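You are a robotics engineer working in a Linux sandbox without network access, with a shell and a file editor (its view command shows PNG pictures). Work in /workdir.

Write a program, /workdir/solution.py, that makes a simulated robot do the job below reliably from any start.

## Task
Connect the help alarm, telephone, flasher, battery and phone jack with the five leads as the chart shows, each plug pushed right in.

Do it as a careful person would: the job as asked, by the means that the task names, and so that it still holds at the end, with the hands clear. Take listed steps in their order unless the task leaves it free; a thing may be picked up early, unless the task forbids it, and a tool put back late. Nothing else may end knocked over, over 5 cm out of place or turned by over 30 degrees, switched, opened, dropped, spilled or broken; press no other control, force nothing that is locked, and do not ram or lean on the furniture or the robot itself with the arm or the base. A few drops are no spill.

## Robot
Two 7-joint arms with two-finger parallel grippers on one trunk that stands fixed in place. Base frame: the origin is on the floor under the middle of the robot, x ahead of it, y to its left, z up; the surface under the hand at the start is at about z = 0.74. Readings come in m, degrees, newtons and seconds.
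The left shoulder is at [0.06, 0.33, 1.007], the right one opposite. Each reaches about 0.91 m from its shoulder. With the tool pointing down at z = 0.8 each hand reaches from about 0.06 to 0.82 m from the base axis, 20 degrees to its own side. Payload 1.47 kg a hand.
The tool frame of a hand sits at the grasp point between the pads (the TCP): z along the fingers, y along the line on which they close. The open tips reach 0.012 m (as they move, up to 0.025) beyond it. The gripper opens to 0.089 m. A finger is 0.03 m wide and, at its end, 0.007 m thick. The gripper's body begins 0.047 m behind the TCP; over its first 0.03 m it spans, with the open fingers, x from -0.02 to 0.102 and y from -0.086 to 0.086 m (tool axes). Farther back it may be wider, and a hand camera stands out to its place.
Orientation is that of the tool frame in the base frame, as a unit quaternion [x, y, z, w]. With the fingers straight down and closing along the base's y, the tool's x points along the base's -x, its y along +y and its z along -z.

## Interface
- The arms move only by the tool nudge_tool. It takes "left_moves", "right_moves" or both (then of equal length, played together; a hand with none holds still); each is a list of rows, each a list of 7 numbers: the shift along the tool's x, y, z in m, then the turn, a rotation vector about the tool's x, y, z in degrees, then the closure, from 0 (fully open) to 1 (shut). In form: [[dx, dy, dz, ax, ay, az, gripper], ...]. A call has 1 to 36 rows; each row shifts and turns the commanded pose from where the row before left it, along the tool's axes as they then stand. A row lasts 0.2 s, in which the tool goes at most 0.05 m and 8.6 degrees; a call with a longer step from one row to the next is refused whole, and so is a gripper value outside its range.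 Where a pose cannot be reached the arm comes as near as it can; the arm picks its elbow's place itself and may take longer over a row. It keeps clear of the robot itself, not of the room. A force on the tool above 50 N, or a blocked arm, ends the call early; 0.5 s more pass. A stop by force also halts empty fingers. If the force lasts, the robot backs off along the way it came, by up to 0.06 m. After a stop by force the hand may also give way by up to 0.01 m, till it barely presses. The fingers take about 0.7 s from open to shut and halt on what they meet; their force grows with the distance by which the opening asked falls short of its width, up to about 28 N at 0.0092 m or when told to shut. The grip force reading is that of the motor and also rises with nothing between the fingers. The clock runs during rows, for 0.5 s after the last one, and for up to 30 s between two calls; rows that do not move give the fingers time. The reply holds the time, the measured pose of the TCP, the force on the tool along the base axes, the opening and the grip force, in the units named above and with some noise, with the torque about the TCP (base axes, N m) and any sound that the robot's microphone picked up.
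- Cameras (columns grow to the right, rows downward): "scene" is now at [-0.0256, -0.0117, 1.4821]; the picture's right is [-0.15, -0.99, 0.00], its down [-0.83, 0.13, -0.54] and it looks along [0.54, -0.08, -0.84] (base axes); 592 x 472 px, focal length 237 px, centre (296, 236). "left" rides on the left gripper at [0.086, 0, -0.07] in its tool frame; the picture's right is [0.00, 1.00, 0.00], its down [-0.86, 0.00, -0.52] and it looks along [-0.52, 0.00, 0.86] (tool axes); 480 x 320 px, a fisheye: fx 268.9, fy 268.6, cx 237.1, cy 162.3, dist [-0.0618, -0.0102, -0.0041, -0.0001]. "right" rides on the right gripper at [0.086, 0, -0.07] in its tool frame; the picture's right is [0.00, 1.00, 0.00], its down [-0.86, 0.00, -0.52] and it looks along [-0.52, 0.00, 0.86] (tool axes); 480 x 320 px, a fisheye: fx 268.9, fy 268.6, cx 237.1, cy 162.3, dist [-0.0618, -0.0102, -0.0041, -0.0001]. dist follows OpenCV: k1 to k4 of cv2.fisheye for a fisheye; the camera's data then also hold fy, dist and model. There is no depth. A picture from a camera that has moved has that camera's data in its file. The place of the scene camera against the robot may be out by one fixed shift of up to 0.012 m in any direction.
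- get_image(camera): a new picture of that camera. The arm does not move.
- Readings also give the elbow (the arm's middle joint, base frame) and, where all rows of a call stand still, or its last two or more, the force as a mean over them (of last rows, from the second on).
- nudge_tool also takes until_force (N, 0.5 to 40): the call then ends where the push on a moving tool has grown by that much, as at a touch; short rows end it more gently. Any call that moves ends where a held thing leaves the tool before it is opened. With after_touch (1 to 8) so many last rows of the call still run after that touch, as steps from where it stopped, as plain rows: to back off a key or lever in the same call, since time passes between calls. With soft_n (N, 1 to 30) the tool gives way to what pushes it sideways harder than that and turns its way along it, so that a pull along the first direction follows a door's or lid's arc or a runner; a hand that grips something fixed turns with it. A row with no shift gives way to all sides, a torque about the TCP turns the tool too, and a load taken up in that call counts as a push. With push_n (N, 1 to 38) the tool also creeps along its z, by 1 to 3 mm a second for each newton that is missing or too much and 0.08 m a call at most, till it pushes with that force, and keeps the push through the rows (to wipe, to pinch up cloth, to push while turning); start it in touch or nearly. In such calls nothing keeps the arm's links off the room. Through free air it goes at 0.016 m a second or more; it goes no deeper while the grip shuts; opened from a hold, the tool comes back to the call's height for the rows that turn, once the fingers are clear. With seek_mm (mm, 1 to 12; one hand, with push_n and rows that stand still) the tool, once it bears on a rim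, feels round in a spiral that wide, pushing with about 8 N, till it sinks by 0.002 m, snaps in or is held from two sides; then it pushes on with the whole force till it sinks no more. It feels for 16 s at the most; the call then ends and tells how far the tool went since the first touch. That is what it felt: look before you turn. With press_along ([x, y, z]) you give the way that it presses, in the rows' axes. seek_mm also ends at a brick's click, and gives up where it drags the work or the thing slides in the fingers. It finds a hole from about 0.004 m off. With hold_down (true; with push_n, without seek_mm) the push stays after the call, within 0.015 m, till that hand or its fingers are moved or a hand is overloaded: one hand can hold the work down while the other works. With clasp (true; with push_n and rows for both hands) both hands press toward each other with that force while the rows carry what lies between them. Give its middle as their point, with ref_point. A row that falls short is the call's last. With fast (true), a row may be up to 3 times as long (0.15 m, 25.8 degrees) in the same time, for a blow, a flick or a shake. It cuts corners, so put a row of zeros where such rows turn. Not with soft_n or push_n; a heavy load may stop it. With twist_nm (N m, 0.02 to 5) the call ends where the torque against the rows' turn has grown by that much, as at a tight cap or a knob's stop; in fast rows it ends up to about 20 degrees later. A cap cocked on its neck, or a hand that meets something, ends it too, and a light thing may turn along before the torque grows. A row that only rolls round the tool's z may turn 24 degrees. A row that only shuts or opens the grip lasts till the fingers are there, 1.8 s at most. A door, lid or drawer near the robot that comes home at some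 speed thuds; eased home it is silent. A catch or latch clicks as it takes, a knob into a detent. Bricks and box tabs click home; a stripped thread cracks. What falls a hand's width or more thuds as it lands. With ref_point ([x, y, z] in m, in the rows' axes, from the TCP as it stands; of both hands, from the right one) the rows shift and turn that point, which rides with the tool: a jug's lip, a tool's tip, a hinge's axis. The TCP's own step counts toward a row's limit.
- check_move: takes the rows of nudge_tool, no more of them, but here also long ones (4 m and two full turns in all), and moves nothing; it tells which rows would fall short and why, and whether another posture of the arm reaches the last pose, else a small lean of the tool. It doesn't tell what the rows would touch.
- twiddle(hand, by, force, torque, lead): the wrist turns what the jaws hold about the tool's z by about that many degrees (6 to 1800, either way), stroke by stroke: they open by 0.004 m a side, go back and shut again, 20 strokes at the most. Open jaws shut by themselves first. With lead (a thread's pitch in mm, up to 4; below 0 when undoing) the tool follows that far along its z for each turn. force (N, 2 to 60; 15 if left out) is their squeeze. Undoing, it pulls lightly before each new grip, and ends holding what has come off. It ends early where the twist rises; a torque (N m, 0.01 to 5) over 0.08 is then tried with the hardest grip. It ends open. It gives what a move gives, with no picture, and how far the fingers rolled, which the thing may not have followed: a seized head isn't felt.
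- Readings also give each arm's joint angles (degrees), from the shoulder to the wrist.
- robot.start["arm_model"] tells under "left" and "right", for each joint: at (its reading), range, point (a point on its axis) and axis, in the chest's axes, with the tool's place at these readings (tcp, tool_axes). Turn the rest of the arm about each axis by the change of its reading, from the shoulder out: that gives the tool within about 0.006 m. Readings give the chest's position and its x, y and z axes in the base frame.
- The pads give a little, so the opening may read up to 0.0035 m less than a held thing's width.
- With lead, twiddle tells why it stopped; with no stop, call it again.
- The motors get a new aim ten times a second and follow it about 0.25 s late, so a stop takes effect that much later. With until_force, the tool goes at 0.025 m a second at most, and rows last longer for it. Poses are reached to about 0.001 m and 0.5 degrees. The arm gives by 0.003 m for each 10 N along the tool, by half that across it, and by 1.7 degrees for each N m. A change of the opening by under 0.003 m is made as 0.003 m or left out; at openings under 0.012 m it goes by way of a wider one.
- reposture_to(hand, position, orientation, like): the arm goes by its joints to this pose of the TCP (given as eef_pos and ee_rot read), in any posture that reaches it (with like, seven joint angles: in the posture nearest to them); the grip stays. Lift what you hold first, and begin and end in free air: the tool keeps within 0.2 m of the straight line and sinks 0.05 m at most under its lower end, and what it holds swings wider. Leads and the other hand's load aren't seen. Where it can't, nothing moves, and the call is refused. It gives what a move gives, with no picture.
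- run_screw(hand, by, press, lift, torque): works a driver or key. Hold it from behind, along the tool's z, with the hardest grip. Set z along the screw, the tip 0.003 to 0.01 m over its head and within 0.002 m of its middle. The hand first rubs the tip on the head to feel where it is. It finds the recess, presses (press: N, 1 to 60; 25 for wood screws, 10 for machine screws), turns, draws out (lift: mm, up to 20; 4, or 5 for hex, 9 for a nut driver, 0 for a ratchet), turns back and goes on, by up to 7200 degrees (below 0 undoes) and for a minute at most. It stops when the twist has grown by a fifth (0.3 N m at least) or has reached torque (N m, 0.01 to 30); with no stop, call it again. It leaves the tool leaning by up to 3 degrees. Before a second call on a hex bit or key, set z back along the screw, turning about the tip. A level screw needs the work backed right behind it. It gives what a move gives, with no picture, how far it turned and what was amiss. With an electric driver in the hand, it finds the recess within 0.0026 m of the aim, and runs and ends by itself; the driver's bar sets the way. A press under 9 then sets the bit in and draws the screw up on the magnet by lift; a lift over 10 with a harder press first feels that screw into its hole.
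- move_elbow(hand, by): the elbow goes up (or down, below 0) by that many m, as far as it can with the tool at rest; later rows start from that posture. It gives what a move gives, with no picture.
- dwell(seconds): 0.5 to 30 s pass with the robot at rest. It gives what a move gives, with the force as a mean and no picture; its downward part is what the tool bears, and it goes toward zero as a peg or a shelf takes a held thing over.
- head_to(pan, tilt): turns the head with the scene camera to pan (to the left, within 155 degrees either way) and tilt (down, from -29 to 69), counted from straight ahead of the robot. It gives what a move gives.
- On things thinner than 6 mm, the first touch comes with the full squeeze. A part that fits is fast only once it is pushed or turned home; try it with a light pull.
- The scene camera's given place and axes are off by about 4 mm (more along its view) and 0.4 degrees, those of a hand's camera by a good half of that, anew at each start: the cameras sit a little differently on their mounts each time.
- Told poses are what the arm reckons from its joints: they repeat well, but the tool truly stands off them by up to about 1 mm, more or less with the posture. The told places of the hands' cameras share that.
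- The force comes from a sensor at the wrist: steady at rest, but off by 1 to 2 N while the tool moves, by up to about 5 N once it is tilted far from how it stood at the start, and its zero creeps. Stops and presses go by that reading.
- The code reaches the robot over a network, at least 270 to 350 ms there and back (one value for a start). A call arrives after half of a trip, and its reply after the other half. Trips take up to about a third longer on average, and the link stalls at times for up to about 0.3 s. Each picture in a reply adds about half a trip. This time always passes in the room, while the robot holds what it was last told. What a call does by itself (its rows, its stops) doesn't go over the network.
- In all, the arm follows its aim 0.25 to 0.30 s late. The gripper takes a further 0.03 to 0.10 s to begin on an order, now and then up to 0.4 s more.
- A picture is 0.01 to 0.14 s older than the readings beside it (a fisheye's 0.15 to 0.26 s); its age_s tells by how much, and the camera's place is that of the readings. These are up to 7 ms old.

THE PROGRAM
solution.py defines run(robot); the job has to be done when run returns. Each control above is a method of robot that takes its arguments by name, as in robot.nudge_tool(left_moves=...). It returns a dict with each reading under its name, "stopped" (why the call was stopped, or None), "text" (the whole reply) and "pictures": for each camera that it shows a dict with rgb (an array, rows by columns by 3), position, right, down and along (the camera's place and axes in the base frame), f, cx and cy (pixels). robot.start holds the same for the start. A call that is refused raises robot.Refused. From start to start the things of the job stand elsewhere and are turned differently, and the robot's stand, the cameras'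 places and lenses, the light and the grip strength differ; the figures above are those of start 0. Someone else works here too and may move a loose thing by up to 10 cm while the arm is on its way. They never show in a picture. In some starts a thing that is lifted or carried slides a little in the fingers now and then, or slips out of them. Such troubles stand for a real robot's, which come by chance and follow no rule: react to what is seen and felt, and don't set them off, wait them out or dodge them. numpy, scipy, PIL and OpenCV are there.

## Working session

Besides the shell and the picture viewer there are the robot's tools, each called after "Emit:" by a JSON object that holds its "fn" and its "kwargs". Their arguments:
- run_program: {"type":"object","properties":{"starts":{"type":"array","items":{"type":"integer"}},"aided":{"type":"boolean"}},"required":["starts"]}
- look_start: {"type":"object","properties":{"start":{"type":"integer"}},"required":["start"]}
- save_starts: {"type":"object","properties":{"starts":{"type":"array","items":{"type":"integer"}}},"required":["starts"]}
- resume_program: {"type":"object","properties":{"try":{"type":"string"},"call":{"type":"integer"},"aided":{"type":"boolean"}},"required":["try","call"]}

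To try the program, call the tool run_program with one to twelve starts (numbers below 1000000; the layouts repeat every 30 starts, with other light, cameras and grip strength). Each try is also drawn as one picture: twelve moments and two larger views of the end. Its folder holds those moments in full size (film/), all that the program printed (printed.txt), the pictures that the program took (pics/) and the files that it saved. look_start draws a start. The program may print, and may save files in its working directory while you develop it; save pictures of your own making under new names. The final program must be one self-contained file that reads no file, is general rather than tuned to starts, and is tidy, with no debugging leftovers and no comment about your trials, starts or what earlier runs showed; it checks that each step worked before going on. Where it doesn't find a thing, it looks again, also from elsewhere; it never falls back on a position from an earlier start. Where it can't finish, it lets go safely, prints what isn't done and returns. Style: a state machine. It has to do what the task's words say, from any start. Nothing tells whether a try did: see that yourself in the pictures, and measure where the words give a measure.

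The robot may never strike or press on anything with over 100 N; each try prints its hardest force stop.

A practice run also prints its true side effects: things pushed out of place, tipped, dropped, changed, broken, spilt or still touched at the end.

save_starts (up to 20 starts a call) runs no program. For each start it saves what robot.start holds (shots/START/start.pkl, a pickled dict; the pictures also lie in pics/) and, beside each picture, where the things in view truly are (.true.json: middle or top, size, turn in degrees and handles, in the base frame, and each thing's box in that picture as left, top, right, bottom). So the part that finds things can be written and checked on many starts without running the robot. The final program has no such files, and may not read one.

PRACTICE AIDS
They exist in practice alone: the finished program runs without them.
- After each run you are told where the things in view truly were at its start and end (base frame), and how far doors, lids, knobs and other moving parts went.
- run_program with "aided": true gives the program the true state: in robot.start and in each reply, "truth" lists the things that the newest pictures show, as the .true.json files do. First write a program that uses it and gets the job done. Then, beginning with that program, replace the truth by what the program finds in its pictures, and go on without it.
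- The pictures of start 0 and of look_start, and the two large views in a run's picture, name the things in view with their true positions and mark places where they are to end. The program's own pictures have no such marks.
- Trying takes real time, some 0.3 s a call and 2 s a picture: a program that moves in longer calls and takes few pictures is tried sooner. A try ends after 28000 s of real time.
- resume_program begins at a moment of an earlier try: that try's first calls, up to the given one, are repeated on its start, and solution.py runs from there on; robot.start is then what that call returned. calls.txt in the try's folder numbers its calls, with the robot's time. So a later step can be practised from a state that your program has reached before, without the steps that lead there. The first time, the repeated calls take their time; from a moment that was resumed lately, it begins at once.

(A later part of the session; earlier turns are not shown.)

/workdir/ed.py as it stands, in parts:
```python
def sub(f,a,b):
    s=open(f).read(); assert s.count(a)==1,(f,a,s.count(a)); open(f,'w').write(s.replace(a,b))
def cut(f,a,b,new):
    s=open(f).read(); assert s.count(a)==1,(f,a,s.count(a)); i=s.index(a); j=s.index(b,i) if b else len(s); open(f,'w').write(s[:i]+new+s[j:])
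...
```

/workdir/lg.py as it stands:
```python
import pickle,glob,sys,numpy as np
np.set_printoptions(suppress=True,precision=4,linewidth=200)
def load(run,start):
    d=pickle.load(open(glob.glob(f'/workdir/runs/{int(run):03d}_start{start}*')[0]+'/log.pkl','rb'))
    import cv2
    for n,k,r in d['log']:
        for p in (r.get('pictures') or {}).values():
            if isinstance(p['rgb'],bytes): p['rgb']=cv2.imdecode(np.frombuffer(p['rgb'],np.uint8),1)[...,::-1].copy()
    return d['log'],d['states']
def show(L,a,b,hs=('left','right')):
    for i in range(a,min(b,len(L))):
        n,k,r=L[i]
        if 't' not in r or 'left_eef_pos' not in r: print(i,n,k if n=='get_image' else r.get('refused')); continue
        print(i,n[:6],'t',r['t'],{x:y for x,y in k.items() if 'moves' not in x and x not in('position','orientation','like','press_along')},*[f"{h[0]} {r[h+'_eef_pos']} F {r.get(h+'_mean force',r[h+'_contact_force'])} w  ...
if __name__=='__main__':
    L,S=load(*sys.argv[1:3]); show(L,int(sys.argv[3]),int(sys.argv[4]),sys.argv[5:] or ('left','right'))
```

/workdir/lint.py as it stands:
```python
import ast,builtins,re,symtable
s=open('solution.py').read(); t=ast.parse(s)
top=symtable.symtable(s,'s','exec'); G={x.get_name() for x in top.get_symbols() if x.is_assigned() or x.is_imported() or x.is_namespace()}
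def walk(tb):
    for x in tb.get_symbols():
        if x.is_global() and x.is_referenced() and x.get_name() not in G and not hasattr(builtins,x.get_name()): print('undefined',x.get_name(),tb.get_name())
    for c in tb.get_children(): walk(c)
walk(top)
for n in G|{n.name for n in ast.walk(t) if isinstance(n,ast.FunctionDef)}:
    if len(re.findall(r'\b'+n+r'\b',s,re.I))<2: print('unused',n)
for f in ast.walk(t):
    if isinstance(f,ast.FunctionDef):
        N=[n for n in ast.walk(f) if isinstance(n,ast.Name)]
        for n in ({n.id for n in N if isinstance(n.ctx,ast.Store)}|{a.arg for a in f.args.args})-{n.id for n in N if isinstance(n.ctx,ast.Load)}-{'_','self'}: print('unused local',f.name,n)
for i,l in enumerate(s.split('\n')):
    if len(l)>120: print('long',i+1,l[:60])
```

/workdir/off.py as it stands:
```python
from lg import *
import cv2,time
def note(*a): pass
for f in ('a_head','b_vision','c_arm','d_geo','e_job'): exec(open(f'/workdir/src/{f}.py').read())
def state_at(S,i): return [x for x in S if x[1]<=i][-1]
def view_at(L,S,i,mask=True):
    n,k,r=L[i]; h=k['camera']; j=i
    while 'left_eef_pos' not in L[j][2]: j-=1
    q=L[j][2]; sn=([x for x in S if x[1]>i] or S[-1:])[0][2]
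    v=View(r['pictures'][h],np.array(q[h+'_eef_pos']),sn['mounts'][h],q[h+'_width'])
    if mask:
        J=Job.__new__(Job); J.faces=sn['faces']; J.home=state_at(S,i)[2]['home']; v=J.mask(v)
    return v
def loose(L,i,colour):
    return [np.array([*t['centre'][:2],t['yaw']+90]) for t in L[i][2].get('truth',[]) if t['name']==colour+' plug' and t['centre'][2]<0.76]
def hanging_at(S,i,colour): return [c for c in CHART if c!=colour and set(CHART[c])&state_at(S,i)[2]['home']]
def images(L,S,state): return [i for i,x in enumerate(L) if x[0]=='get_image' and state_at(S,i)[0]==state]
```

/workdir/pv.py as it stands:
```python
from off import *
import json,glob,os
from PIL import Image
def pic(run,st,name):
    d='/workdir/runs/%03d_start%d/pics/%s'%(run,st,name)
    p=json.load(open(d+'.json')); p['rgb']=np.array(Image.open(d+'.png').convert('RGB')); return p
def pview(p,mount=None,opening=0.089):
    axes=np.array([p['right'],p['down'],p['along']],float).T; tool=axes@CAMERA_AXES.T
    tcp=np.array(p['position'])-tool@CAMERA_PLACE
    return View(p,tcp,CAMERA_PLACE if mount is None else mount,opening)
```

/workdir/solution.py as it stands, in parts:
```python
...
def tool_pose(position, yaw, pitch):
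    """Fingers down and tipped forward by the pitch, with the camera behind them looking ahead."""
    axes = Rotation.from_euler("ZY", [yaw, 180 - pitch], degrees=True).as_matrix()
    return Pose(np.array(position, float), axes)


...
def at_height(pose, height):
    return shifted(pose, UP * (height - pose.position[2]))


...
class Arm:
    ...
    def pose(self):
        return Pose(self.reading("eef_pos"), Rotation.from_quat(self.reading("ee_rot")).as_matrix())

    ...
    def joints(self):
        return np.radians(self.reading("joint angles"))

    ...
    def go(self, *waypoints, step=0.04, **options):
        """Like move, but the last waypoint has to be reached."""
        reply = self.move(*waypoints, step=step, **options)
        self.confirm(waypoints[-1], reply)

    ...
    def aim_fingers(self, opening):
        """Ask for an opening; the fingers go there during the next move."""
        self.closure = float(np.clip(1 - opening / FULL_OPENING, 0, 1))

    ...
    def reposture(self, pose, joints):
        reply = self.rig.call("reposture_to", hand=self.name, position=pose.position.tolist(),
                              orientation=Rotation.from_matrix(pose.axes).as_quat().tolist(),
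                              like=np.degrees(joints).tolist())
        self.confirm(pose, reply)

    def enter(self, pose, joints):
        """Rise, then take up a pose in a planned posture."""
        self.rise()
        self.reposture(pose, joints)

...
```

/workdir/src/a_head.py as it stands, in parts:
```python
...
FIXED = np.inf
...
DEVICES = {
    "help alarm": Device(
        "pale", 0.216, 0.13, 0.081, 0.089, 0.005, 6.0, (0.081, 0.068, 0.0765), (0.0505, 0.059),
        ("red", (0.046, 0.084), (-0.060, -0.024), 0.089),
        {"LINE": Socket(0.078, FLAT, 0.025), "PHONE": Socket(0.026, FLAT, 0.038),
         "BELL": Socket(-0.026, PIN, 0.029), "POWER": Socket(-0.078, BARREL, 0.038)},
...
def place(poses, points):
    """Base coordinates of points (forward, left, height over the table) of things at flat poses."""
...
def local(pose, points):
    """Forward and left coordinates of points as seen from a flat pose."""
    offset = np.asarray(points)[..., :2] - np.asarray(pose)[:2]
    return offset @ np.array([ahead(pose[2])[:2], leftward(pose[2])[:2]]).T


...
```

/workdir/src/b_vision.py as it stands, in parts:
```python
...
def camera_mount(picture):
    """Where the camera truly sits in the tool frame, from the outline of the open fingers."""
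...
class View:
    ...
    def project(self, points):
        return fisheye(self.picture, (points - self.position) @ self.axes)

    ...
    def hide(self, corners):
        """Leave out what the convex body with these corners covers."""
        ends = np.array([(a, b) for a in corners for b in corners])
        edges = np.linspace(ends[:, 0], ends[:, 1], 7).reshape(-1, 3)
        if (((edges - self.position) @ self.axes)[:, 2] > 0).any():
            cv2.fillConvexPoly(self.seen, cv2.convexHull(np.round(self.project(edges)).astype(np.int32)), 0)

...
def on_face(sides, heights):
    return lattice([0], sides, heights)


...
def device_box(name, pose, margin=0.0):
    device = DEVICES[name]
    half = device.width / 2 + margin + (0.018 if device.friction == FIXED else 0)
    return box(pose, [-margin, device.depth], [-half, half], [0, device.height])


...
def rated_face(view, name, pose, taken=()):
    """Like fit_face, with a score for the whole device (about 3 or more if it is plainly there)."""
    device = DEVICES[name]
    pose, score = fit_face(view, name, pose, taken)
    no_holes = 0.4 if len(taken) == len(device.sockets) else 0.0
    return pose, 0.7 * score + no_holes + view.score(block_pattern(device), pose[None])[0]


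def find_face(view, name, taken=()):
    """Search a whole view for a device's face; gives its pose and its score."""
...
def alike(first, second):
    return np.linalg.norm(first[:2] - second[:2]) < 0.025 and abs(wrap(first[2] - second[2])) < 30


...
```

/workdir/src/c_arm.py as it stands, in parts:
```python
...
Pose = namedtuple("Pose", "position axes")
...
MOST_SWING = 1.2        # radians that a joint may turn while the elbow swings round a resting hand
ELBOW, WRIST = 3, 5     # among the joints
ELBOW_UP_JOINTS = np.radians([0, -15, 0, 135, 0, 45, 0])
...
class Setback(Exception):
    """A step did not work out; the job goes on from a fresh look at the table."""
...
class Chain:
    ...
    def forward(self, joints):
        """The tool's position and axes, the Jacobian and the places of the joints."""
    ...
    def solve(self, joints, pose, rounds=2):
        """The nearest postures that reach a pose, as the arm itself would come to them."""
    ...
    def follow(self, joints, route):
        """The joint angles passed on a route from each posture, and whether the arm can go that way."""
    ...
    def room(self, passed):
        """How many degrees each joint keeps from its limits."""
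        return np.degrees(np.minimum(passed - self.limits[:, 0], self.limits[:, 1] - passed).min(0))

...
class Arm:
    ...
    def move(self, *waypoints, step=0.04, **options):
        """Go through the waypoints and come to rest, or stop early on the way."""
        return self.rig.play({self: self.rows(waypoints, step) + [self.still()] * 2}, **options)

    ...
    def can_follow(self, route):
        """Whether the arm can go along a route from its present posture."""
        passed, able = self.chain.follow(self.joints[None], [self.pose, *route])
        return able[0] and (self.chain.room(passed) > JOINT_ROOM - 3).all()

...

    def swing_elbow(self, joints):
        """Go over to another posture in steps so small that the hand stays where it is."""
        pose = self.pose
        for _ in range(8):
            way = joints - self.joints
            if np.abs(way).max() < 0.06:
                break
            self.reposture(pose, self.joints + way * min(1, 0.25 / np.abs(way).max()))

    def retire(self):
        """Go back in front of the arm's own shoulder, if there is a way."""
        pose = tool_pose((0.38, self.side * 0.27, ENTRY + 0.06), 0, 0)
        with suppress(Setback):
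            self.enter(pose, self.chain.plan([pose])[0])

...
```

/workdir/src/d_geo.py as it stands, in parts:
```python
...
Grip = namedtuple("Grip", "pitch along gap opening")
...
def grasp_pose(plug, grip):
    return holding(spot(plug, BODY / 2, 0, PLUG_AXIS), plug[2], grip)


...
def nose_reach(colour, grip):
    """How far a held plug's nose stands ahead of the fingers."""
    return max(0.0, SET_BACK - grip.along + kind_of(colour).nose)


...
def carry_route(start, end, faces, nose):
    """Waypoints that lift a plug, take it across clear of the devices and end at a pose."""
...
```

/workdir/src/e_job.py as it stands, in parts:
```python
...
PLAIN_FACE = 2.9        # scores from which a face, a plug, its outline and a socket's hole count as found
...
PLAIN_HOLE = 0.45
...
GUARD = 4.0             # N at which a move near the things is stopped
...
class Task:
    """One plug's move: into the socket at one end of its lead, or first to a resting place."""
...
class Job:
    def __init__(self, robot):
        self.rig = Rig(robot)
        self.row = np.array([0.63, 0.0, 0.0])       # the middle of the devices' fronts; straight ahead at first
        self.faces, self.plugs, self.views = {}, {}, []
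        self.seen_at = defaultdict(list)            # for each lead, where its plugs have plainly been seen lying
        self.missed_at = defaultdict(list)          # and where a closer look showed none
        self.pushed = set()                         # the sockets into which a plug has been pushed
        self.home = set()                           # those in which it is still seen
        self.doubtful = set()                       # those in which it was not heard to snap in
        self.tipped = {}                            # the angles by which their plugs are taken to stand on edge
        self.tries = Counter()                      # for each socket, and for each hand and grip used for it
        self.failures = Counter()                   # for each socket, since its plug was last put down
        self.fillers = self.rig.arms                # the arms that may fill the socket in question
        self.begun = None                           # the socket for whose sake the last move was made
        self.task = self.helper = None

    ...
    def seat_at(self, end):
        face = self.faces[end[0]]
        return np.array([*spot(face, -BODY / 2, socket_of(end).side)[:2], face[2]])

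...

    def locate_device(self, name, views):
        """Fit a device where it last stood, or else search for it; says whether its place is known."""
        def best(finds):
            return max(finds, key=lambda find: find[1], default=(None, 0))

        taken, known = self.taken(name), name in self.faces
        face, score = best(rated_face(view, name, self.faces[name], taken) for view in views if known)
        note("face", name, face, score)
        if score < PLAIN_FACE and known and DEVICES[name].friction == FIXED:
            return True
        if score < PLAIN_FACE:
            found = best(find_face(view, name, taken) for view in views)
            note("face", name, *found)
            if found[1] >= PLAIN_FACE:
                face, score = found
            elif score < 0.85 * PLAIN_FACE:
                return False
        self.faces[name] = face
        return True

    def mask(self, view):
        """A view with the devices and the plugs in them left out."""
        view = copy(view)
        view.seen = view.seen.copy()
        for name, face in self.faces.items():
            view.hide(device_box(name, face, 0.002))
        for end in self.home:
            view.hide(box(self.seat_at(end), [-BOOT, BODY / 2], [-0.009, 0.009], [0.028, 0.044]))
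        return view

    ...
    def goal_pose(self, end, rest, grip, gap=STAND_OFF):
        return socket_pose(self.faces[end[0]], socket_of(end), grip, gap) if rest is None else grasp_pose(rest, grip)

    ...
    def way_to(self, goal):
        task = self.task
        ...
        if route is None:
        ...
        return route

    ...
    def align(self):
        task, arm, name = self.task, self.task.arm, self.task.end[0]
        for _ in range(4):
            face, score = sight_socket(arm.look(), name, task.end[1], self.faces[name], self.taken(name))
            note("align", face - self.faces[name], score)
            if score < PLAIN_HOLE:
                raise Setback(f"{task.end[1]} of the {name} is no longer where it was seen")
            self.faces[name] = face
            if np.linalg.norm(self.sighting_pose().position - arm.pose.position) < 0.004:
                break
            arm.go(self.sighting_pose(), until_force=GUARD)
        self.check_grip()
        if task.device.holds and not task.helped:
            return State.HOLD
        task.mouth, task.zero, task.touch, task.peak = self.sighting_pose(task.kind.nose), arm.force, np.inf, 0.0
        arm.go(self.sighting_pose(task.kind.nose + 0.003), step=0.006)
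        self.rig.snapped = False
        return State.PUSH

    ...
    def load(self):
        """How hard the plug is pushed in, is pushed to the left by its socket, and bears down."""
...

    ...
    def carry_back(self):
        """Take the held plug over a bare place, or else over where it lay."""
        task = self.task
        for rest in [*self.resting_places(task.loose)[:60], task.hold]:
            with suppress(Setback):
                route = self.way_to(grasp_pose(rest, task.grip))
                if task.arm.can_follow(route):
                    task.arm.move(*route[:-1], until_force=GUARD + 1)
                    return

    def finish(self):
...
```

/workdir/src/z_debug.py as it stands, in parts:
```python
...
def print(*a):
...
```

```bash
cd /workdir; cat > t6.py <<'EOF'
from off import *
import types,sys,glob,re
np.set_printoptions(suppress=True,precision=3,linewidth=200)
mx=[]
for f in sorted(glob.glob('runs/03[0-7]_start*/notes.txt')+glob.glob('runs/029_start*/notes.txt')):
    run,st=int(f[5:8]),int(re.search(r'start(\d+)',f)[1])
    try: L,S=load(run,st)
    except Exception as e: continue
    if 'arm_model' not in L[0][2]: continue
    J=Job(types.SimpleNamespace(start=L[0][2])); last=L[0][2]; row=S[-1][2]['row']; best=(0,)
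    for i,(n,k,r) in enumerate(L):
        if 'left_eef_pos' not in r: continue
        e=local(row,r['left_elbow'])[1]
        if i and e>best[0]: best=(round(float(e),3),i,state_at(S,i)[0],np.round(r['left_joint angles']))
        if n=='reposture_to' and state_at(S,i)[0]=='carry':
            h=k['hand']; ch=getattr(J.rig,h).chain; a,b,c=np.array(last[h+'_joint angles']),np.array(k['like']),np.array(r[h+'_joint angles'])
            P=ch.forward(np.radians([a,b,c]))
            if L[i-1][0]!='reposture_to' or np.abs(c-a).max()>0.5:
                print(run,st,i,h,'j2 %.0f'%a[1],'want %.1f got %.1f'%(np.abs(b-a).max(),np.abs(c-a).max()),'elbow want %.3f got %.3f'%(np.linalg.norm(P[3][3][1]-P[3][3][0]),np.linalg.norm(P[3][3][2]-P[3][3][0])))
        last=r
    mx.append((best,run,st))
for m in sorted(mx,key=lambda m:-m[0][0])[:16]: print(m)
EOF
python3 t6.py
```

```text
29 135 408 left j2 9 want 3.8 got 5.0 elbow want 0.007 got 0.006
29 135 410 left j2 11 want 14.3 got 15.7 elbow want 0.043 got 0.036
29 135 411 left j2 17 want 9.8 got 9.1 elbow want 0.034 got 0.032
29 136 106 right j2 10 want 11.2 got 9.2 elbow want 0.021 got 0.018
29 136 108 right j2 18 want 14.3 got 13.8 elbow want 0.052 got 0.048
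29 136 408 left j2 -19 want 9.7 got 10.2 elbow want 0.037 got 0.039
29 136 476 left j2 25 want 6.8 got 6.4 elbow want 0.026 got 0.024
29 145 42 right j2 -18 want 14.3 got 13.5 elbow want 0.054 got 0.048
29 145 43 right j2 -26 want 6.6 got 5.5 elbow want 0.029 got 0.024
29 150 19 left j2 3 want 14.3 got 13.7 elbow want 0.013 got 0.005
29 150 20 left j2 3 want 14.3 got 10.4 elbow want 0.017 got 0.006
29 150 21 left j2 4 want 14.3 got 13.7 elbow want 0.022 got 0.017
29 150 23 left j2 7 want 6.6 got 6.4 elbow want 0.020 got 0.018
29 170 280 right j2 -5 want 8.3 got 0.1 elbow want 0.007 got 0.000
29 170 289 right j2 4 want 14.3 got 10.1 elbow want 0.030 got 0.006
29 170 290 right j2 5 want 14.3 got 16.6 elbow want 0.037 got 0.018
29 170 291 right j2 8 want 14.3 got 13.0 elbow want 0.046 got 0.041
29 170 292 right j2 16 want 7.6 got 6.9 elbow want 0.025 got 0.024
29 170 463 left j2 2 want 14.3 got 0.1 elbow want 0.012 got 0.001
29 170 472 left j2 -0 want 14.3 got 0.0 elbow want 0.014 got 0.000
29 188 365 left j2 0 want 14.3 got 0.0 elbow want 0.012 got 0.000
29 188 374 left j2 -1 want 14.3 got 0.0 elbow want 0.018 got 0.000
31 164 589 left j2 -26 want 10.0 got 8.4 elbow want 0.042 got 0.037
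31 164 591 left j2 -36 want 3.6 got 4.0 elbow want 0.018 got 0.021
31 164 615 left j2 5 want 14.3 got 16.4 elbow want 0.035 got 0.023
31 164 616 left j2 9 want 10.9 got 11.1 elbow want 0.034 got 0.034
31 173 103 right j2 -14 want 4.4 got 3.8 elbow want 0.008 got 0.006
31 173 105 right j2 -12 want 14.3 got 15.0 elbow want 0.049 got 0.037
31 173 106 right j2 -18 want 14.1 got 13.1 elbow want 0.055 got 0.051
31 173 417 left j2 2 want 14.3 got 18.1 elbow want 0.040 got 0.011
31 173 418 left j2 4 want 14.3 got 14.3 elbow want 0.045 got 0.040
31 173 419 left j2 12 want 10.1 got 11.0 elbow want 0.036 got 0.037
31 176 29 left j2 5 want 14.3 got 14.7 elbow want 0.030 got 0.022
31 176 30 left j2 8 want 7.5 got 7.3 elbow want 0.023 got 0.022
31 181 484 left j2 2 want 14.3 got 0.0 elbow want 0.017 got 0.000
31 181 493 left j2 -0 want 14.3 got 0.0 elbow want 0.021 got 0.000
31 181 579 left j2 4 want 14.3 got 5.9 elbow want 0.029 got 0.008
31 181 580 left j2 5 want 14.3 got 28.2 elbow want 0.039 got 0.056
31 181 581 left j2 -6 want 3.5 got 4.4 elbow want 0.014 got 0.013
31 218 388 left j2 0 want 14.3 got 0.0 elbow want 0.012 got 0.000
31 218 397 left j2 -1 want 14.3 got 0.0 elbow want 0.021 got 0.000
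37 244 263 right j2 11 want 14.3 got 13.5 elbow want 0.031 got 0.024
37 244 264 right j2 15 want 9.0 got 8.2 elbow want 0.025 got 0.023
37 254 249 right j2 3 want 14.3 got 11.7 elbow want 0.019 got 0.005
37 254 250 right j2 4 want 14.3 got 8.3 elbow want 0.024 got 0.004
37 254 251 right j2 4 want 14.3 got 12.6 elbow want 0.029 got 0.012
37 254 252 right j2 6 want 14.3 got 14.2 elbow want 0.042 got 0.041
37 254 339 left j2 -28 want 8.7 got 7.9 elbow want 0.042 got 0.039
37 254 341 left j2 -37 want 9.4 got 9.8 elbow want 0.047 got 0.049
37 254 365 left j2 5 want 14.3 got 17.4 elbow want 0.037 got 0.026
37 254 366 left j2 9 want 11.7 got 11.9 elbow want 0.035 got 0.037
37 256 352 left j2 -18 want 13.8 got 14.6 elbow want 0.053 got 0.056
37 256 354 left j2 -32 want 5.2 got 4.1 elbow want 0.023 got 0.018
37 256 377 left j2 24 want 6.4 got 5.9 elbow want 0.023 got 0.022
37 260 437 left j2 2 want 4.2 got 0.0 elbow want 0.001 got 0.000
37 260 446 left j2 0 want 14.3 got 0.1 elbow want 0.010 got 0.000
37 260 501 left j2 -1 want 14.3 got 0.0 elbow want 0.018 got 0.000
37 260 510 left j2 1 want 14.3 got 0.0 elbow want 0.021 got 0.000
37 264 22 left j2 35 want 4.4 got 4.6 elbow want 0.018 got 0.019
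((0.534, 505, 'recover', array([  72.,  -38.,  -61.,  131.,  -37.,   72., -143.])), 31, 181)
((0.531, 396, 'release', array([  73.,  -33.,  -70.,  125.,  -36.,   66., -151.])), 29, 188)
((0.531, 454, 'carry', array([  87.,  -33.,  -91.,  143.,  -55.,   42., -138.])), 37, 260)
((0.523, 420, 'release', array([  72.,  -32.,  -70.,  126.,  -36.,   64., -150.])), 31, 218)
((0.508, 300, 'land', array([-113.,   75.,   91.,  160.,  -84.,   75., -155.])), 31, 152)
((0.501, 486, 'push', array([ -52.,   33.,   56.,  122.,  -44.,   40., -147.])), 29, 136)
((0.5, 38, 'release', array([-103.,   22.,  110.,  124.,  -26.,   59., -155.])), 29, 150)
((0.499, 388, 'push', array([ -51.,   34.,   55.,  121.,  -44.,   40., -149.])), 37, 256)
((0.498, 477, 'land', array([-125.,   70.,   89.,  160.,  -88.,   65., -150.])), 31, 177)
((0.498, 292, 'hover', array([-100.,   36.,  117.,  131.,  -38.,   65., -146.])), 37, 245)
((0.497, 626, 'seat', array([ -50.,   33.,   46.,  116.,  -38.,   40., -149.])), 31, 178)
((0.496, 353, 'carry', array([ -73.,   61.,   80.,  132.,  -78.,   58., -148.])), 37, 244)
((0.496, 347, 'carry', array([-101.,   51.,   83.,  134.,  -65.,   58., -148.])), 37, 269)
((0.495, 301, 'carry', array([ -86.,   76.,   86.,  136.,  -86.,   72., -154.])), 29, 138)
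((0.491, 11, 'survey', array([  37.,  -56.,   -9.,  159.,  -18.,   60., -147.])), 31, 176)
((0.491, 388, 'hover', array([  28.,  -35.,  -21.,  138.,  -12.,   76., -160.])), 37, 240)
```

```bash
cd /workdir; cat mkres.py ed.py build.sh; cat > t7.py <<'EOF'
from off import *
import types
np.set_printoptions(suppress=True,precision=3,linewidth=200)
L,S=load(31,181); J=Job(types.SimpleNamespace(start=L[0][2])); ch=J.rig.left.chain
for a,res in (([51,2,-39,144,0,33,-158],[-57,13,59,1,22,-2,-16]),([25,0,-20,147,-2,26,-168],[-70,9,72,1,20,-2,-14]),([-35,-1,41,146,0,33,-150],[53,-13,-51,1,22,-2,-16])):
    a=np.radians(a); way=-np.radians(res); p,ax,_,_=ch.forward(a[None]); pose=Pose(p[0],ax[0])
    for step in (0.25,0.5,0.75,1,1.3):
        like=a+way*min(1,step/np.abs(way).max()); b=ch.solve(like[None],pose,30)[0]
        P=ch.forward(np.linspace(a,b,21))[0]-p
        print(step,np.degrees(like).round(),np.degrees(b).round(),(1000*P[np.linalg.norm(P,axis=1).argmax()]).round(1))
EOF
python3 t7.py
```

```text
"""mkres.py run start call code : solution.py that takes up the logged job at a call"""
import sys,pickle,subprocess,numpy as np
from lg import load
run,s,i,code=int(sys.argv[1]),int(sys.argv[2]),int(sys.argv[3]),sys.argv[4]
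L,S=load(run,s); sn=[x for x in S if x[1]<=i+1][-1][2]
subprocess.run(['./build.sh',sys.argv[5] if len(sys.argv)>5 else '0'])
def plain(x):
    if isinstance(x,np.ndarray): return 'np.array(%r)'%x.tolist()
    if isinstance(x,dict): return '{'+','.join('%r:%s'%(k,plain(v)) for k,v in x.items())+'}'
    return repr(x)
src=open('solution.py').read()
src=src.replace('job = Job(_Robot(robot)); job.run()','job = _resume(robot); job.run()').replace('        state = State.SURVEY\n        while','        state = self.first\n        while')
src+=f'''
def _resume(robot):
    r=_Robot(robot); r.start=dict(r.start,arm_model={plain(L[0][2]['arm_model'])}); r.start["chest position"]={L[0][2]['chest position']}
    J=Job(r); sn={plain(sn)}
    J.faces=sn['faces']; J.home=set(sn['home']); J.pushed=set(J.home); J.row=J.rig.left.chain.row=J.rig.right.chain.row=sn['row']
    for a in J.rig.arms: a.mount=sn['mounts'][a.name]; a.aim_fingers(a.opening if a.opening>0.017 else 0)
    t=sn['task']; _STATES.append(('resume',0,sn)); J.first=State.SURVEY
    if t: J.task=task=Task(t['colour'],t['end'],t['plug'],J.seat_at(t['end']),t['rest'],t['hold'],Grip(*t['grip']),getattr(J.rig,t['arm']),None,[],0,t['landing'] and Grip(*t['landing']))
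    {code}
    return J
'''
open('solution.py','w').write(src)
def sub(f,a,b):
    s=open(f).read(); assert s.count(a)==1,(f,a,s.count(a)); open(f,'w').write(s.replace(a,b))
def cut(f,a,b,new):
    s=open(f).read(); assert s.count(a)==1,(f,a,s.count(a)); i=s.index(a); j=s.index(b,i) if b else len(s); open(f,'w').write(s[:i]+new+s[j:])
A,B,C,D,E,Z=['/workdir/src/'+x+'.py' for x in ('a_head','b_vision','c_arm','d_geo','e_job','z_debug')]
#!/bin/bash
# build.sh [LIMIT] : debug build ; build.sh final
cd /workdir
if [ "$1" = final ]; then cat src/[a-e]_*.py | grep -v '^ *note(' > solution.py
else cat src/[a-e]_*.py src/z_debug.py > solution.py; echo "LIMIT = ${1:-0}" >> solution.py; fi
python3 -m py_compile solution.py && wc -l solution.py
0.25 [  65.   -1.  -53.  144.   -5.   33. -154.] [  65.    3.  -53.  144.    2.   33. -159.] [-0.1 -0.  -0.3]
0.5 [  79.   -4.  -68.  144.  -11.   34. -150.] [  82.    5.  -70.  144.    6.   33. -162.] [-1.3 -0.  -2.5]
0.75 [  93.   -7.  -82.  143.  -16.   34. -146.] [ 112.   -9. -102.  144.  -18.   34. -145.] [ 8.3  0.1 19.6]
1 [ 106.  -11.  -96.  143.  -21.   35. -142.] [ 110.  -11.  -99.  143.  -22.   35. -142.] [ 9.6  0.2 23.6]
1.3 [ 108.  -11.  -98.  143.  -22.   35. -142.] [ 110.  -12.  -99.  143.  -22.   35. -142.] [ 9.7  0.2 23.9]
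0.25 [  39.   -2.  -34.  147.   -6.   26. -165.] [  39.    0.  -34.  147.   -2.   26. -168.] [ 0. -0. -0.]
0.5 [  53.   -4.  -49.  147.  -10.   27. -162.] [  54.    0.  -49.  147.   -2.   26. -168.] [-0. -0. -0.]
0.75 [  67.   -5.  -63.  146.  -14.   27. -160.] [  71.    0.  -66.  147.   -2.   26. -168.] [-0. -0. -0.]
1 [  81.   -7.  -77.  146.  -18.   28. -157.] [  94.    0.  -89.  147.   -1.   26. -168.] [-0.2 -0.1 -0.5]
1.3 [  95.   -9.  -92.  146.  -22.   28. -154.] [  95.   -9.  -92.  146.  -22.   28. -154.] [ 8.1  1.9 19.7]
0.25 [ -49.    3.   55.  146.   -6.   34. -146.] [ -50.   -1.   56.  146.    1.   33. -151.] [ 0.1 -0.   0.2]
0.5 [ -64.    6.   69.  145.  -12.   34. -141.] [ -68.   -3.   75.  146.    4.   33. -153.] [ 0.8 -0.3  1.8]
0.75 [ -78.   10.   82.  145.  -18.   35. -137.] [ -90.    8.   94.  146.  -15.   34. -139.] [ -7.1   1.4 -13.5]
1 [ -88.   12.   92.  145.  -22.   35. -134.] [ -88.   12.   92.  145.  -22.   35. -134.] [-10.6   1.4 -18.8]
1.3 [ -88.   12.   92.  145.  -22.   35. -134.] [ -88.   12.   92.  145.  -22.   35. -134.] [-10.6   1.4 -18.8]
```

```bash
cd /workdir; cp solution.py bak/final_038.py; python3 mkres.py 31 181 12 "_test(J); J.first=State.FINISH"; cat >> solution.py <<'EOF'
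def _test(J):
    arm=J.rig.left; ch=arm.chain
    def show(t): _print(t,np.degrees(arm.joints).round(1),arm.pose.position.round(4))
    start=tool_pose((0.44,0.184,0.97),13.2,2)
    goal=tool_pose((0.454,0.248,0.819),11.6,2)
    def setup():
        arm.aim_fingers(0.015)
        arm.enter(start,np.radians([58,-13,-35,128,-10,61,-138])); arm.go(at_height(start,0.819),goal); show('at')
    T=np.radians([108,-11,-98,143,-22,35,-142])
    for step in (0.25,0.5):
        setup(); pose=arm.pose
        for n in range(6):
            way=T-arm.joints
            if np.abs(way).max()<0.06: break
            p,ax,_,_=ch.forward(arm.joints[None])
            like=ch.solve((arm.joints+way*min(1,step/np.abs(way).max()))[None],Pose(p[0],ax[0]),10)[0] if step<0.3 else arm.joints+way*min(1,step/np.abs(way).max())
            arm.reposture(pose,like); show(str(np.degrees(like).round()))
    arm.reposture(pose,T); show('full')
EOF
```

```text
2062 solution.py
```

Emit:
{"fn": "resume_program", "kwargs": {"try": "038_start271", "call": 3}}

```text
start 271: the program ran to its end; ended at 29 s after 16 calls; force stops 0; side effects: none; picture: runs/039_start271/film.png
truly, at the start (base frame, m): grey lead middle [0.355, 0.109, 0.743]; grey plug middle [0.462, 0.187, 0.746], turned -76.0 degrees; grey plug middle [0.486, 0.09, 0.746], turned -76.0 degrees; blue lead middle [0.255, 0.284, 0.742]; blue plug middle [0.37, 0.348, 0.746], turned -83.0 degrees; blue plug middle [0.382, 0.249, 0.746], turned -83.0 degrees; yellow lead middle [0.377, -0.396, 0.743]; yellow plug middle [0.468, -0.3, 0.746], turned -66.0 degrees; yellow plug middle [0.509, -0.391, 0.746], turned -66.0 degrees; red lead middle [0.371, -0.042, 0.743]; red plug middle [0.47, 0.043, 0.746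], turned -72.0 degrees; red plug middle [0.501, -0.052, 0.746], turned -72.0 degrees; black lead middle [0.39, -0.217, 0.743]; black plug middle [0.502, -0.15, 0.746], turned -82.0 degrees; black plug middle [0.517, -0.249, 0.746], turned -82.0 degrees; backup power pack middle [0.663, -0.16, 0.784], turned -78.0 degrees
truly, at the end (base frame, m): grey lead middle [0.355, 0.109, 0.743]; grey plug middle [0.462, 0.187, 0.746], turned -76.0 degrees; grey plug middle [0.486, 0.09, 0.746], turned -76.0 degrees; blue lead middle [0.255, 0.284, 0.742]; blue plug middle [0.37, 0.348, 0.746], turned -83.0 degrees; blue plug middle [0.382, 0.249, 0.746], turned -83.0 degrees; yellow lead middle [0.377, -0.396, 0.743]; yellow plug middle [0.468, -0.3, 0.746], turned -66.0 degrees; yellow plug middle [0.509, -0.391, 0.746], turned -66.0 degrees; red lead middle [0.371, -0.042, 0.743]; red plug middle [0.47, 0.043, 0.746], turned -72.0 degrees; red plug middle [0.501, -0.052, 0.746], turned -72.0 degrees; black lead middle [0.39, -0.217, 0.743]; black plug middle [0.502, -0.15, 0.746], turned -82.0 degrees; black plug middle [0.517, -0.249, 0.746], turned -82.0 degrees; big button telephone middle [0.597, 0.238, 0.795], turned -77.0 degrees
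at [  49.9    1.5  -37.8  143.9    0.    33.  -156.4] [0.4538 0.2483 0.8182]
[  64.    2.  -52.  144.    1.   33. -157.] [  49.9    1.6  -37.8  143.9    0.    33.  -156.3] [0.4538 0.2482 0.8182]
[  64.    2.  -52.  144.    1.   33. -157.] [  49.9    1.6  -37.8  143.9    0.    33.  -156.3] [0.4538 0.2481 0.8182]
[  64.    2.  -52.  144.    1.   33. -157.] [  49.9    1.6  -37.8  143.9    0.    33.  -156.3] [0.4538 0.2481 0.8182]
[  64.    2.  -52.  144.    1.   33. -157.] [  49.9    1.6  -37.8  143.9    0.    33.  -156.3] [0.4538 0.2481 0.8182]
[  64.    2.  -52.  144.    1.   33. -157.] [  49.9    1.6  -37.8  143.9    0.    33.  -156.3] [0.4538 0.2481 0.8182]
[  64.    2.  -52.  144.    1.   33. -157.] [  49.9    1.6  -37.8  143.9    0.    33.  -156.3] [0.4538 0.2481 0.8182]
at [  49.9    1.3  -37.8  143.8    0.2   33.4 -155.9] [0.4535 0.248  0.8192]
[  78.   -5.  -66.  143.  -10.   34. -149.] [  71.9    2.   -59.7  143.8    1.8   33.4 -157.2] [0.4534 0.2479 0.8193]
[  99.   -8.  -88.  143.  -16.   35. -146.] [ 108.8   -9.3  -97.9  143.3  -17.1   35.1 -143.3] [0.453  0.2483 0.8191]
[ 108.  -11.  -98.  143.  -22.   35. -142.] [ 107.4  -11.5  -96.7  143.   -20.9   35.7 -140.5] [0.4533 0.2481 0.8193]
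full [ 106.9  -13.   -96.2  142.9  -23.2   36.3 -138.9] [0.4532 0.248  0.8193]
17 not done: the grey lead is not in LINE of the phone jack
17 not done: the grey lead is not in LINE of the help alarm
17 not done: the blue lead is not in PHONE of the help alarm
17 not done: the blue lead is not in LINE of the telephone
17 not done: the yellow lead is not in BELL of the help alarm
17 not done: the yellow lead is not in BELL of the flasher
17 not done: the red lead is not in 12 V of the battery
17 not done: the red lead is not in POWER of the help alarm
17 not done: the black lead is not in 5 V of the battery
17 not done: the black lead is not in POWER of the flasher
home 0 calls 17 real 20
```

```bash
cd /workdir; python3 - <<'EOF'
from ed import *
cut(C,'    def swing_elbow(self, joints):','    def retire(self):','''    def swing_elbow(self, joints):
        """Go over to another posture in the smallest steps that the arm takes, so that the hand stays where it is."""
        pose, ignored = self.pose, 0
        for _ in range(10):
            before, way = self.joints, joints - self.joints
            if np.abs(way).max() < max(0.06, ignored * SWING_STEP):
                break
            self.reposture(pose, before + way * min(1, (ignored + 1) * SWING_STEP / np.abs(way).max()))
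            ignored = ignored + 1 if np.abs(self.joints - before).max() < 0.02 else 0

''')
sub(C,'ELBOW, WRIST = 3, 5 ','SWING_STEP = 0.25       # and in one step of that swing\nELBOW, WRIST = 3, 5 ')
cut(E,'    def locate_device(self, name, views):','    def mask(self, view):','''    def locate_device(self, name, views):
        """Fit a device where it last stood, or else search for it; says whether its place is known."""
        def best(finds):
            return max(finds, key=lambda find: find[1], default=(None, 0))

        taken, known = self.taken(name), name in self.faces
        fixed = known and DEVICES[name].friction == FIXED
        face, score = best(rated_face(view, name, self.faces[name], taken) for view in views if known)
        note("face", name, face, score)
        if score < PLAIN_FACE and fixed and taken:
            return True
        if score < PLAIN_FACE or name in self.unsure:
            found = best(find_face(view, name, taken) for view in views)
            note("face", name, *found)
            if found[1] >= max(PLAIN_FACE, score):
                face, score = found
            elif score < 0.85 * PLAIN_FACE:
                return fixed
        self.unsure = self.unsure - {name} if known and alike(face, self.faces[name]) else self.unsure | {name}
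        self.faces[name] = face
        return True

''')
sub(E,'''        self.seen_at = defaultdict(list) ''','''        self.unsure = set()                         # the devices that are to be searched for once more
        self.seen_at = defaultdict(list) ''')
sub(E,'''            if score < PLAIN_HOLE:
''','''            if score < PLAIN_HOLE:
                self.unsure.add(name)
''')
EOF
cat > t8.py <<'EOF'
from off import *
import types,sys,glob,re
from multiprocessing import Pool
np.set_printoptions(suppress=True,precision=3,linewidth=200)
def one(f):
    run,st=int(f[5:8]),int(re.search(r'start(\d+)',f)[1]); out=[]; N=0
    L,S=load(run,st)
    if S[0][0]=='resume': return out,0
    J=Job(types.SimpleNamespace(start=L[0][2]))
    for k,x in enumerate(S[:-1]):
        if x[0]!='carry' or S[k+1][0]=='repinch': continue
        sn=x[2]; t=sn['task']; J.faces=sn['faces']; J.row=J.rig.left.chain.row=J.rig.right.chain.row=sn['row']
        arm=getattr(J.rig,t['arm'])
        J.task=task=Task(t['colour'],t['end'],t['plug'],J.seat_at(t['end']),t['rest'],t['hold'],Grip(*t['grip']),arm,None,[],0)
        i=max([x[1]]+[n for n in range(x[1],S[k+1][1]) if L[n][0]=='reposture_to' and 'refused' not in L[n][2]])
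        J.rig.readings=L[i][2]
        route=carry_route(arm.pose,J.goal_pose(task.end,task.rest,task.grip),J.faces,nose_reach(task.colour,task.grip)); N+=1
        if route is None: continue
        if not arm.can_follow(route):
            passed,able=arm.chain.follow(arm.joints[None],[arm.pose,*route]); el=arm.chain.forward(passed[:,0])[3]
            out.append(f"{run} {st} {i} {arm.name} next {S[k+1][0]} able {able} room {arm.chain.room(passed).round()} elbow z {el[3][:,2].min():.3f} y {np.abs(el[3][:,1]).min():.3f} {np.abs(el[3][:,1]).max():.3f} left {local(J.row,el[3])[:,1].max():.3f} wrist {el[5][:,2].min():.3f}")
    return out,N
with Pool(2) as P:
    T=0
    for o,n in P.imap(one,sorted(glob.glob('runs/03[0-7]_start*/notes.txt')+glob.glob('runs/029_start*/notes.txt'))):
        T+=n
        for l in o: print(l)
print(T)
EOF
OMP_NUM_THREADS=1 python3 t8.py
```

```text
29 137 263 left next lay able [False] room [[126.  53. 171.  49. 171. 106.  46.]] elbow z 1.083 y 0.114 0.188 left 0.187 wrist 1.013
29 170 479 left next align able [ True] room [[127. 113. 127.  33. 166. 117. -11.]] elbow z 1.295 y 0.315 0.335 left 0.372 wrist 1.033
29 188 381 left next align able [ True] room [[133. 112. 130.  33. 165. 117. -10.]] elbow z 1.294 y 0.317 0.334 left 0.374 wrist 1.033
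31 181 500 left next recover able [ True] room [[130. 112. 127.  35. 167. 124. -10.]] elbow z 1.295 y 0.317 0.335 left 0.366 wrist 1.040
31 218 404 left next align able [ True] room [[122. 110. 119.  33. 161. 118. -13.]] elbow z 1.293 y 0.307 0.334 left 0.372 wrist 1.033
37 260 453 left next recover able [ True] room [[150. 114. 150.  33. 171. 117.  -7.]] elbow z 1.296 y 0.326 0.334 left 0.371 wrist 1.033
37 260 517 left next align able [ True] room [[135. 111. 137.  37. 167. 124.  -1.]] elbow z 1.292 y 0.332 0.359 left 0.391 wrist 1.040
461
```

```bash
cd /workdir; python3 - <<'EOF'
from ed import *
sub(E,'''        self.unsure = self.unsure - {name} if known and alike(face, self.faces[name]) else self.unsure | {name}
''','''        self.unsure.discard(name)
''')
sub(E,"# the devices that are to be searched for once more","# the devices whose socket a close look has missed")
sub(E,'''        if route is None:
            raise Setback("there is no way past the devices")
''','''        if route is None or not task.arm.can_follow(route):
            raise Setback(f"the {task.arm.name} arm has no way on")
''')
sub(E,'''                route = self.way_to(grasp_pose(rest, task.grip))
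                if task.arm.can_follow(route):
                    task.arm.move(*route[:-1], until_force=GUARD + 1)
                    return
''','''                task.arm.move(*self.way_to(grasp_pose(rest, task.grip))[:-1], until_force=GUARD + 1)
                return
''')
EOF
cat > t9.py <<'EOF'
from pv import *
import types
np.set_printoptions(suppress=True,precision=4)
import off
off.note=lambda *a: print('   ',*a) if a[1]=='phone jack' else None
L,S=load(31,177)
M={h:camera_mount(pic(38,297,n))[0] for h,n in (('left','006_left'),('right','005_right'))}
J=Job(types.SimpleNamespace(start=L[0][2]))
for names in (['005_right','006_left'],['057_right','058_left']):
    V=[pview(pic(38,297,n),M[n[4:]]) for n in names]
    for name in DEVICES:
        ok=J.locate_device(name,V)
        for v in V: v.hide(device_box(name,J.faces[name]))
    print(J.faces['phone jack'],[v.project(place(J.faces['phone jack'],on_face([-0.03,0.03],[0.036]))) for v in V])
EOF
OMP_NUM_THREADS=1 python3 t9.py
```

```text
    face phone jack None 0
    face phone jack [ 0.5013  0.5265 40.94  ] 3.0730784
[ 0.5013  0.5265 40.94  ] [array([[513.5262, 123.7478],
       [520.8974, 115.7519]]), array([[441.354 ,  95.3215],
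       [464.5662,  81.4585]])]
    face phone jack [ 0.5077  0.5153 27.1   ] 2.6072736
    face phone jack [ 0.4835  0.5638 12.38  ] 3.7507958
[ 0.4835  0.5638 12.38  ] [array([[478.8678, 145.2706],
       [488.6133, 146.1222]]), array([[344.4116, 136.3136],
       [377.7854, 137.3401]])]
```

```bash
cd /workdir; ./build.sh final; python3 lint.py; cp solution.py bak/final_040.py; cp -r src bak/src_040; diff bak/final_038.py solution.py
```

```text
1983 solution.py
665a666
> SWING_STEP = 0.25       # and in one step of that swing
965,969c966,970
<         """Go over to another posture in steps so small that the hand stays where it is."""
<         pose = self.pose
<         for _ in range(8):
<             way = joints - self.joints
<             if np.abs(way).max() < 0.06:
---
>         """Go over to another posture in the smallest steps that the arm takes, so that the hand stays where it is."""
>         pose, ignored = self.pose, 0
>         for _ in range(10):
>             before, way = self.joints, joints - self.joints
>             if np.abs(way).max() < max(0.06, ignored * SWING_STEP):
971c972,973
<             self.reposture(pose, self.joints + way * min(1, 0.25 / np.abs(way).max()))
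---
>             self.reposture(pose, before + way * min(1, (ignored + 1) * SWING_STEP / np.abs(way).max()))
>             ignored = ignored + 1 if np.abs(self.joints - before).max() < 0.02 else 0
1248a1251
>         self.unsure = set()                         # the devices whose socket a close look has missed
1343a1347
>         fixed = known and DEVICES[name].friction == FIXED
1345c1349
<         if score < PLAIN_FACE and known and DEVICES[name].friction == FIXED:
---
>         if score < PLAIN_FACE and fixed and taken:
1347c1351
<         if score < PLAIN_FACE:
---
>         if score < PLAIN_FACE or name in self.unsure:
1349c1353
<             if found[1] >= PLAIN_FACE:
---
>             if found[1] >= max(PLAIN_FACE, score):
1352c1356,1357
<                 return False
---
>                 return fixed
>         self.unsure.discard(name)
1754,1755c1759,1760
<         if route is None:
<             raise Setback("there is no way past the devices")
---
>         if route is None or not task.arm.can_follow(route):
>             raise Setback(f"the {task.arm.name} arm has no way on")
1801a1807
>                 self.unsure.add(name)
1960,1963c1966,1967
<                 route = self.way_to(grasp_pose(rest, task.grip))
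<                 if task.arm.can_follow(route):
<                     task.arm.move(*route[:-1], until_force=GUARD + 1)
<                     return
---
>                 task.arm.move(*self.way_to(grasp_pose(rest, task.grip))[:-1], until_force=GUARD + 1)
>                 return
```

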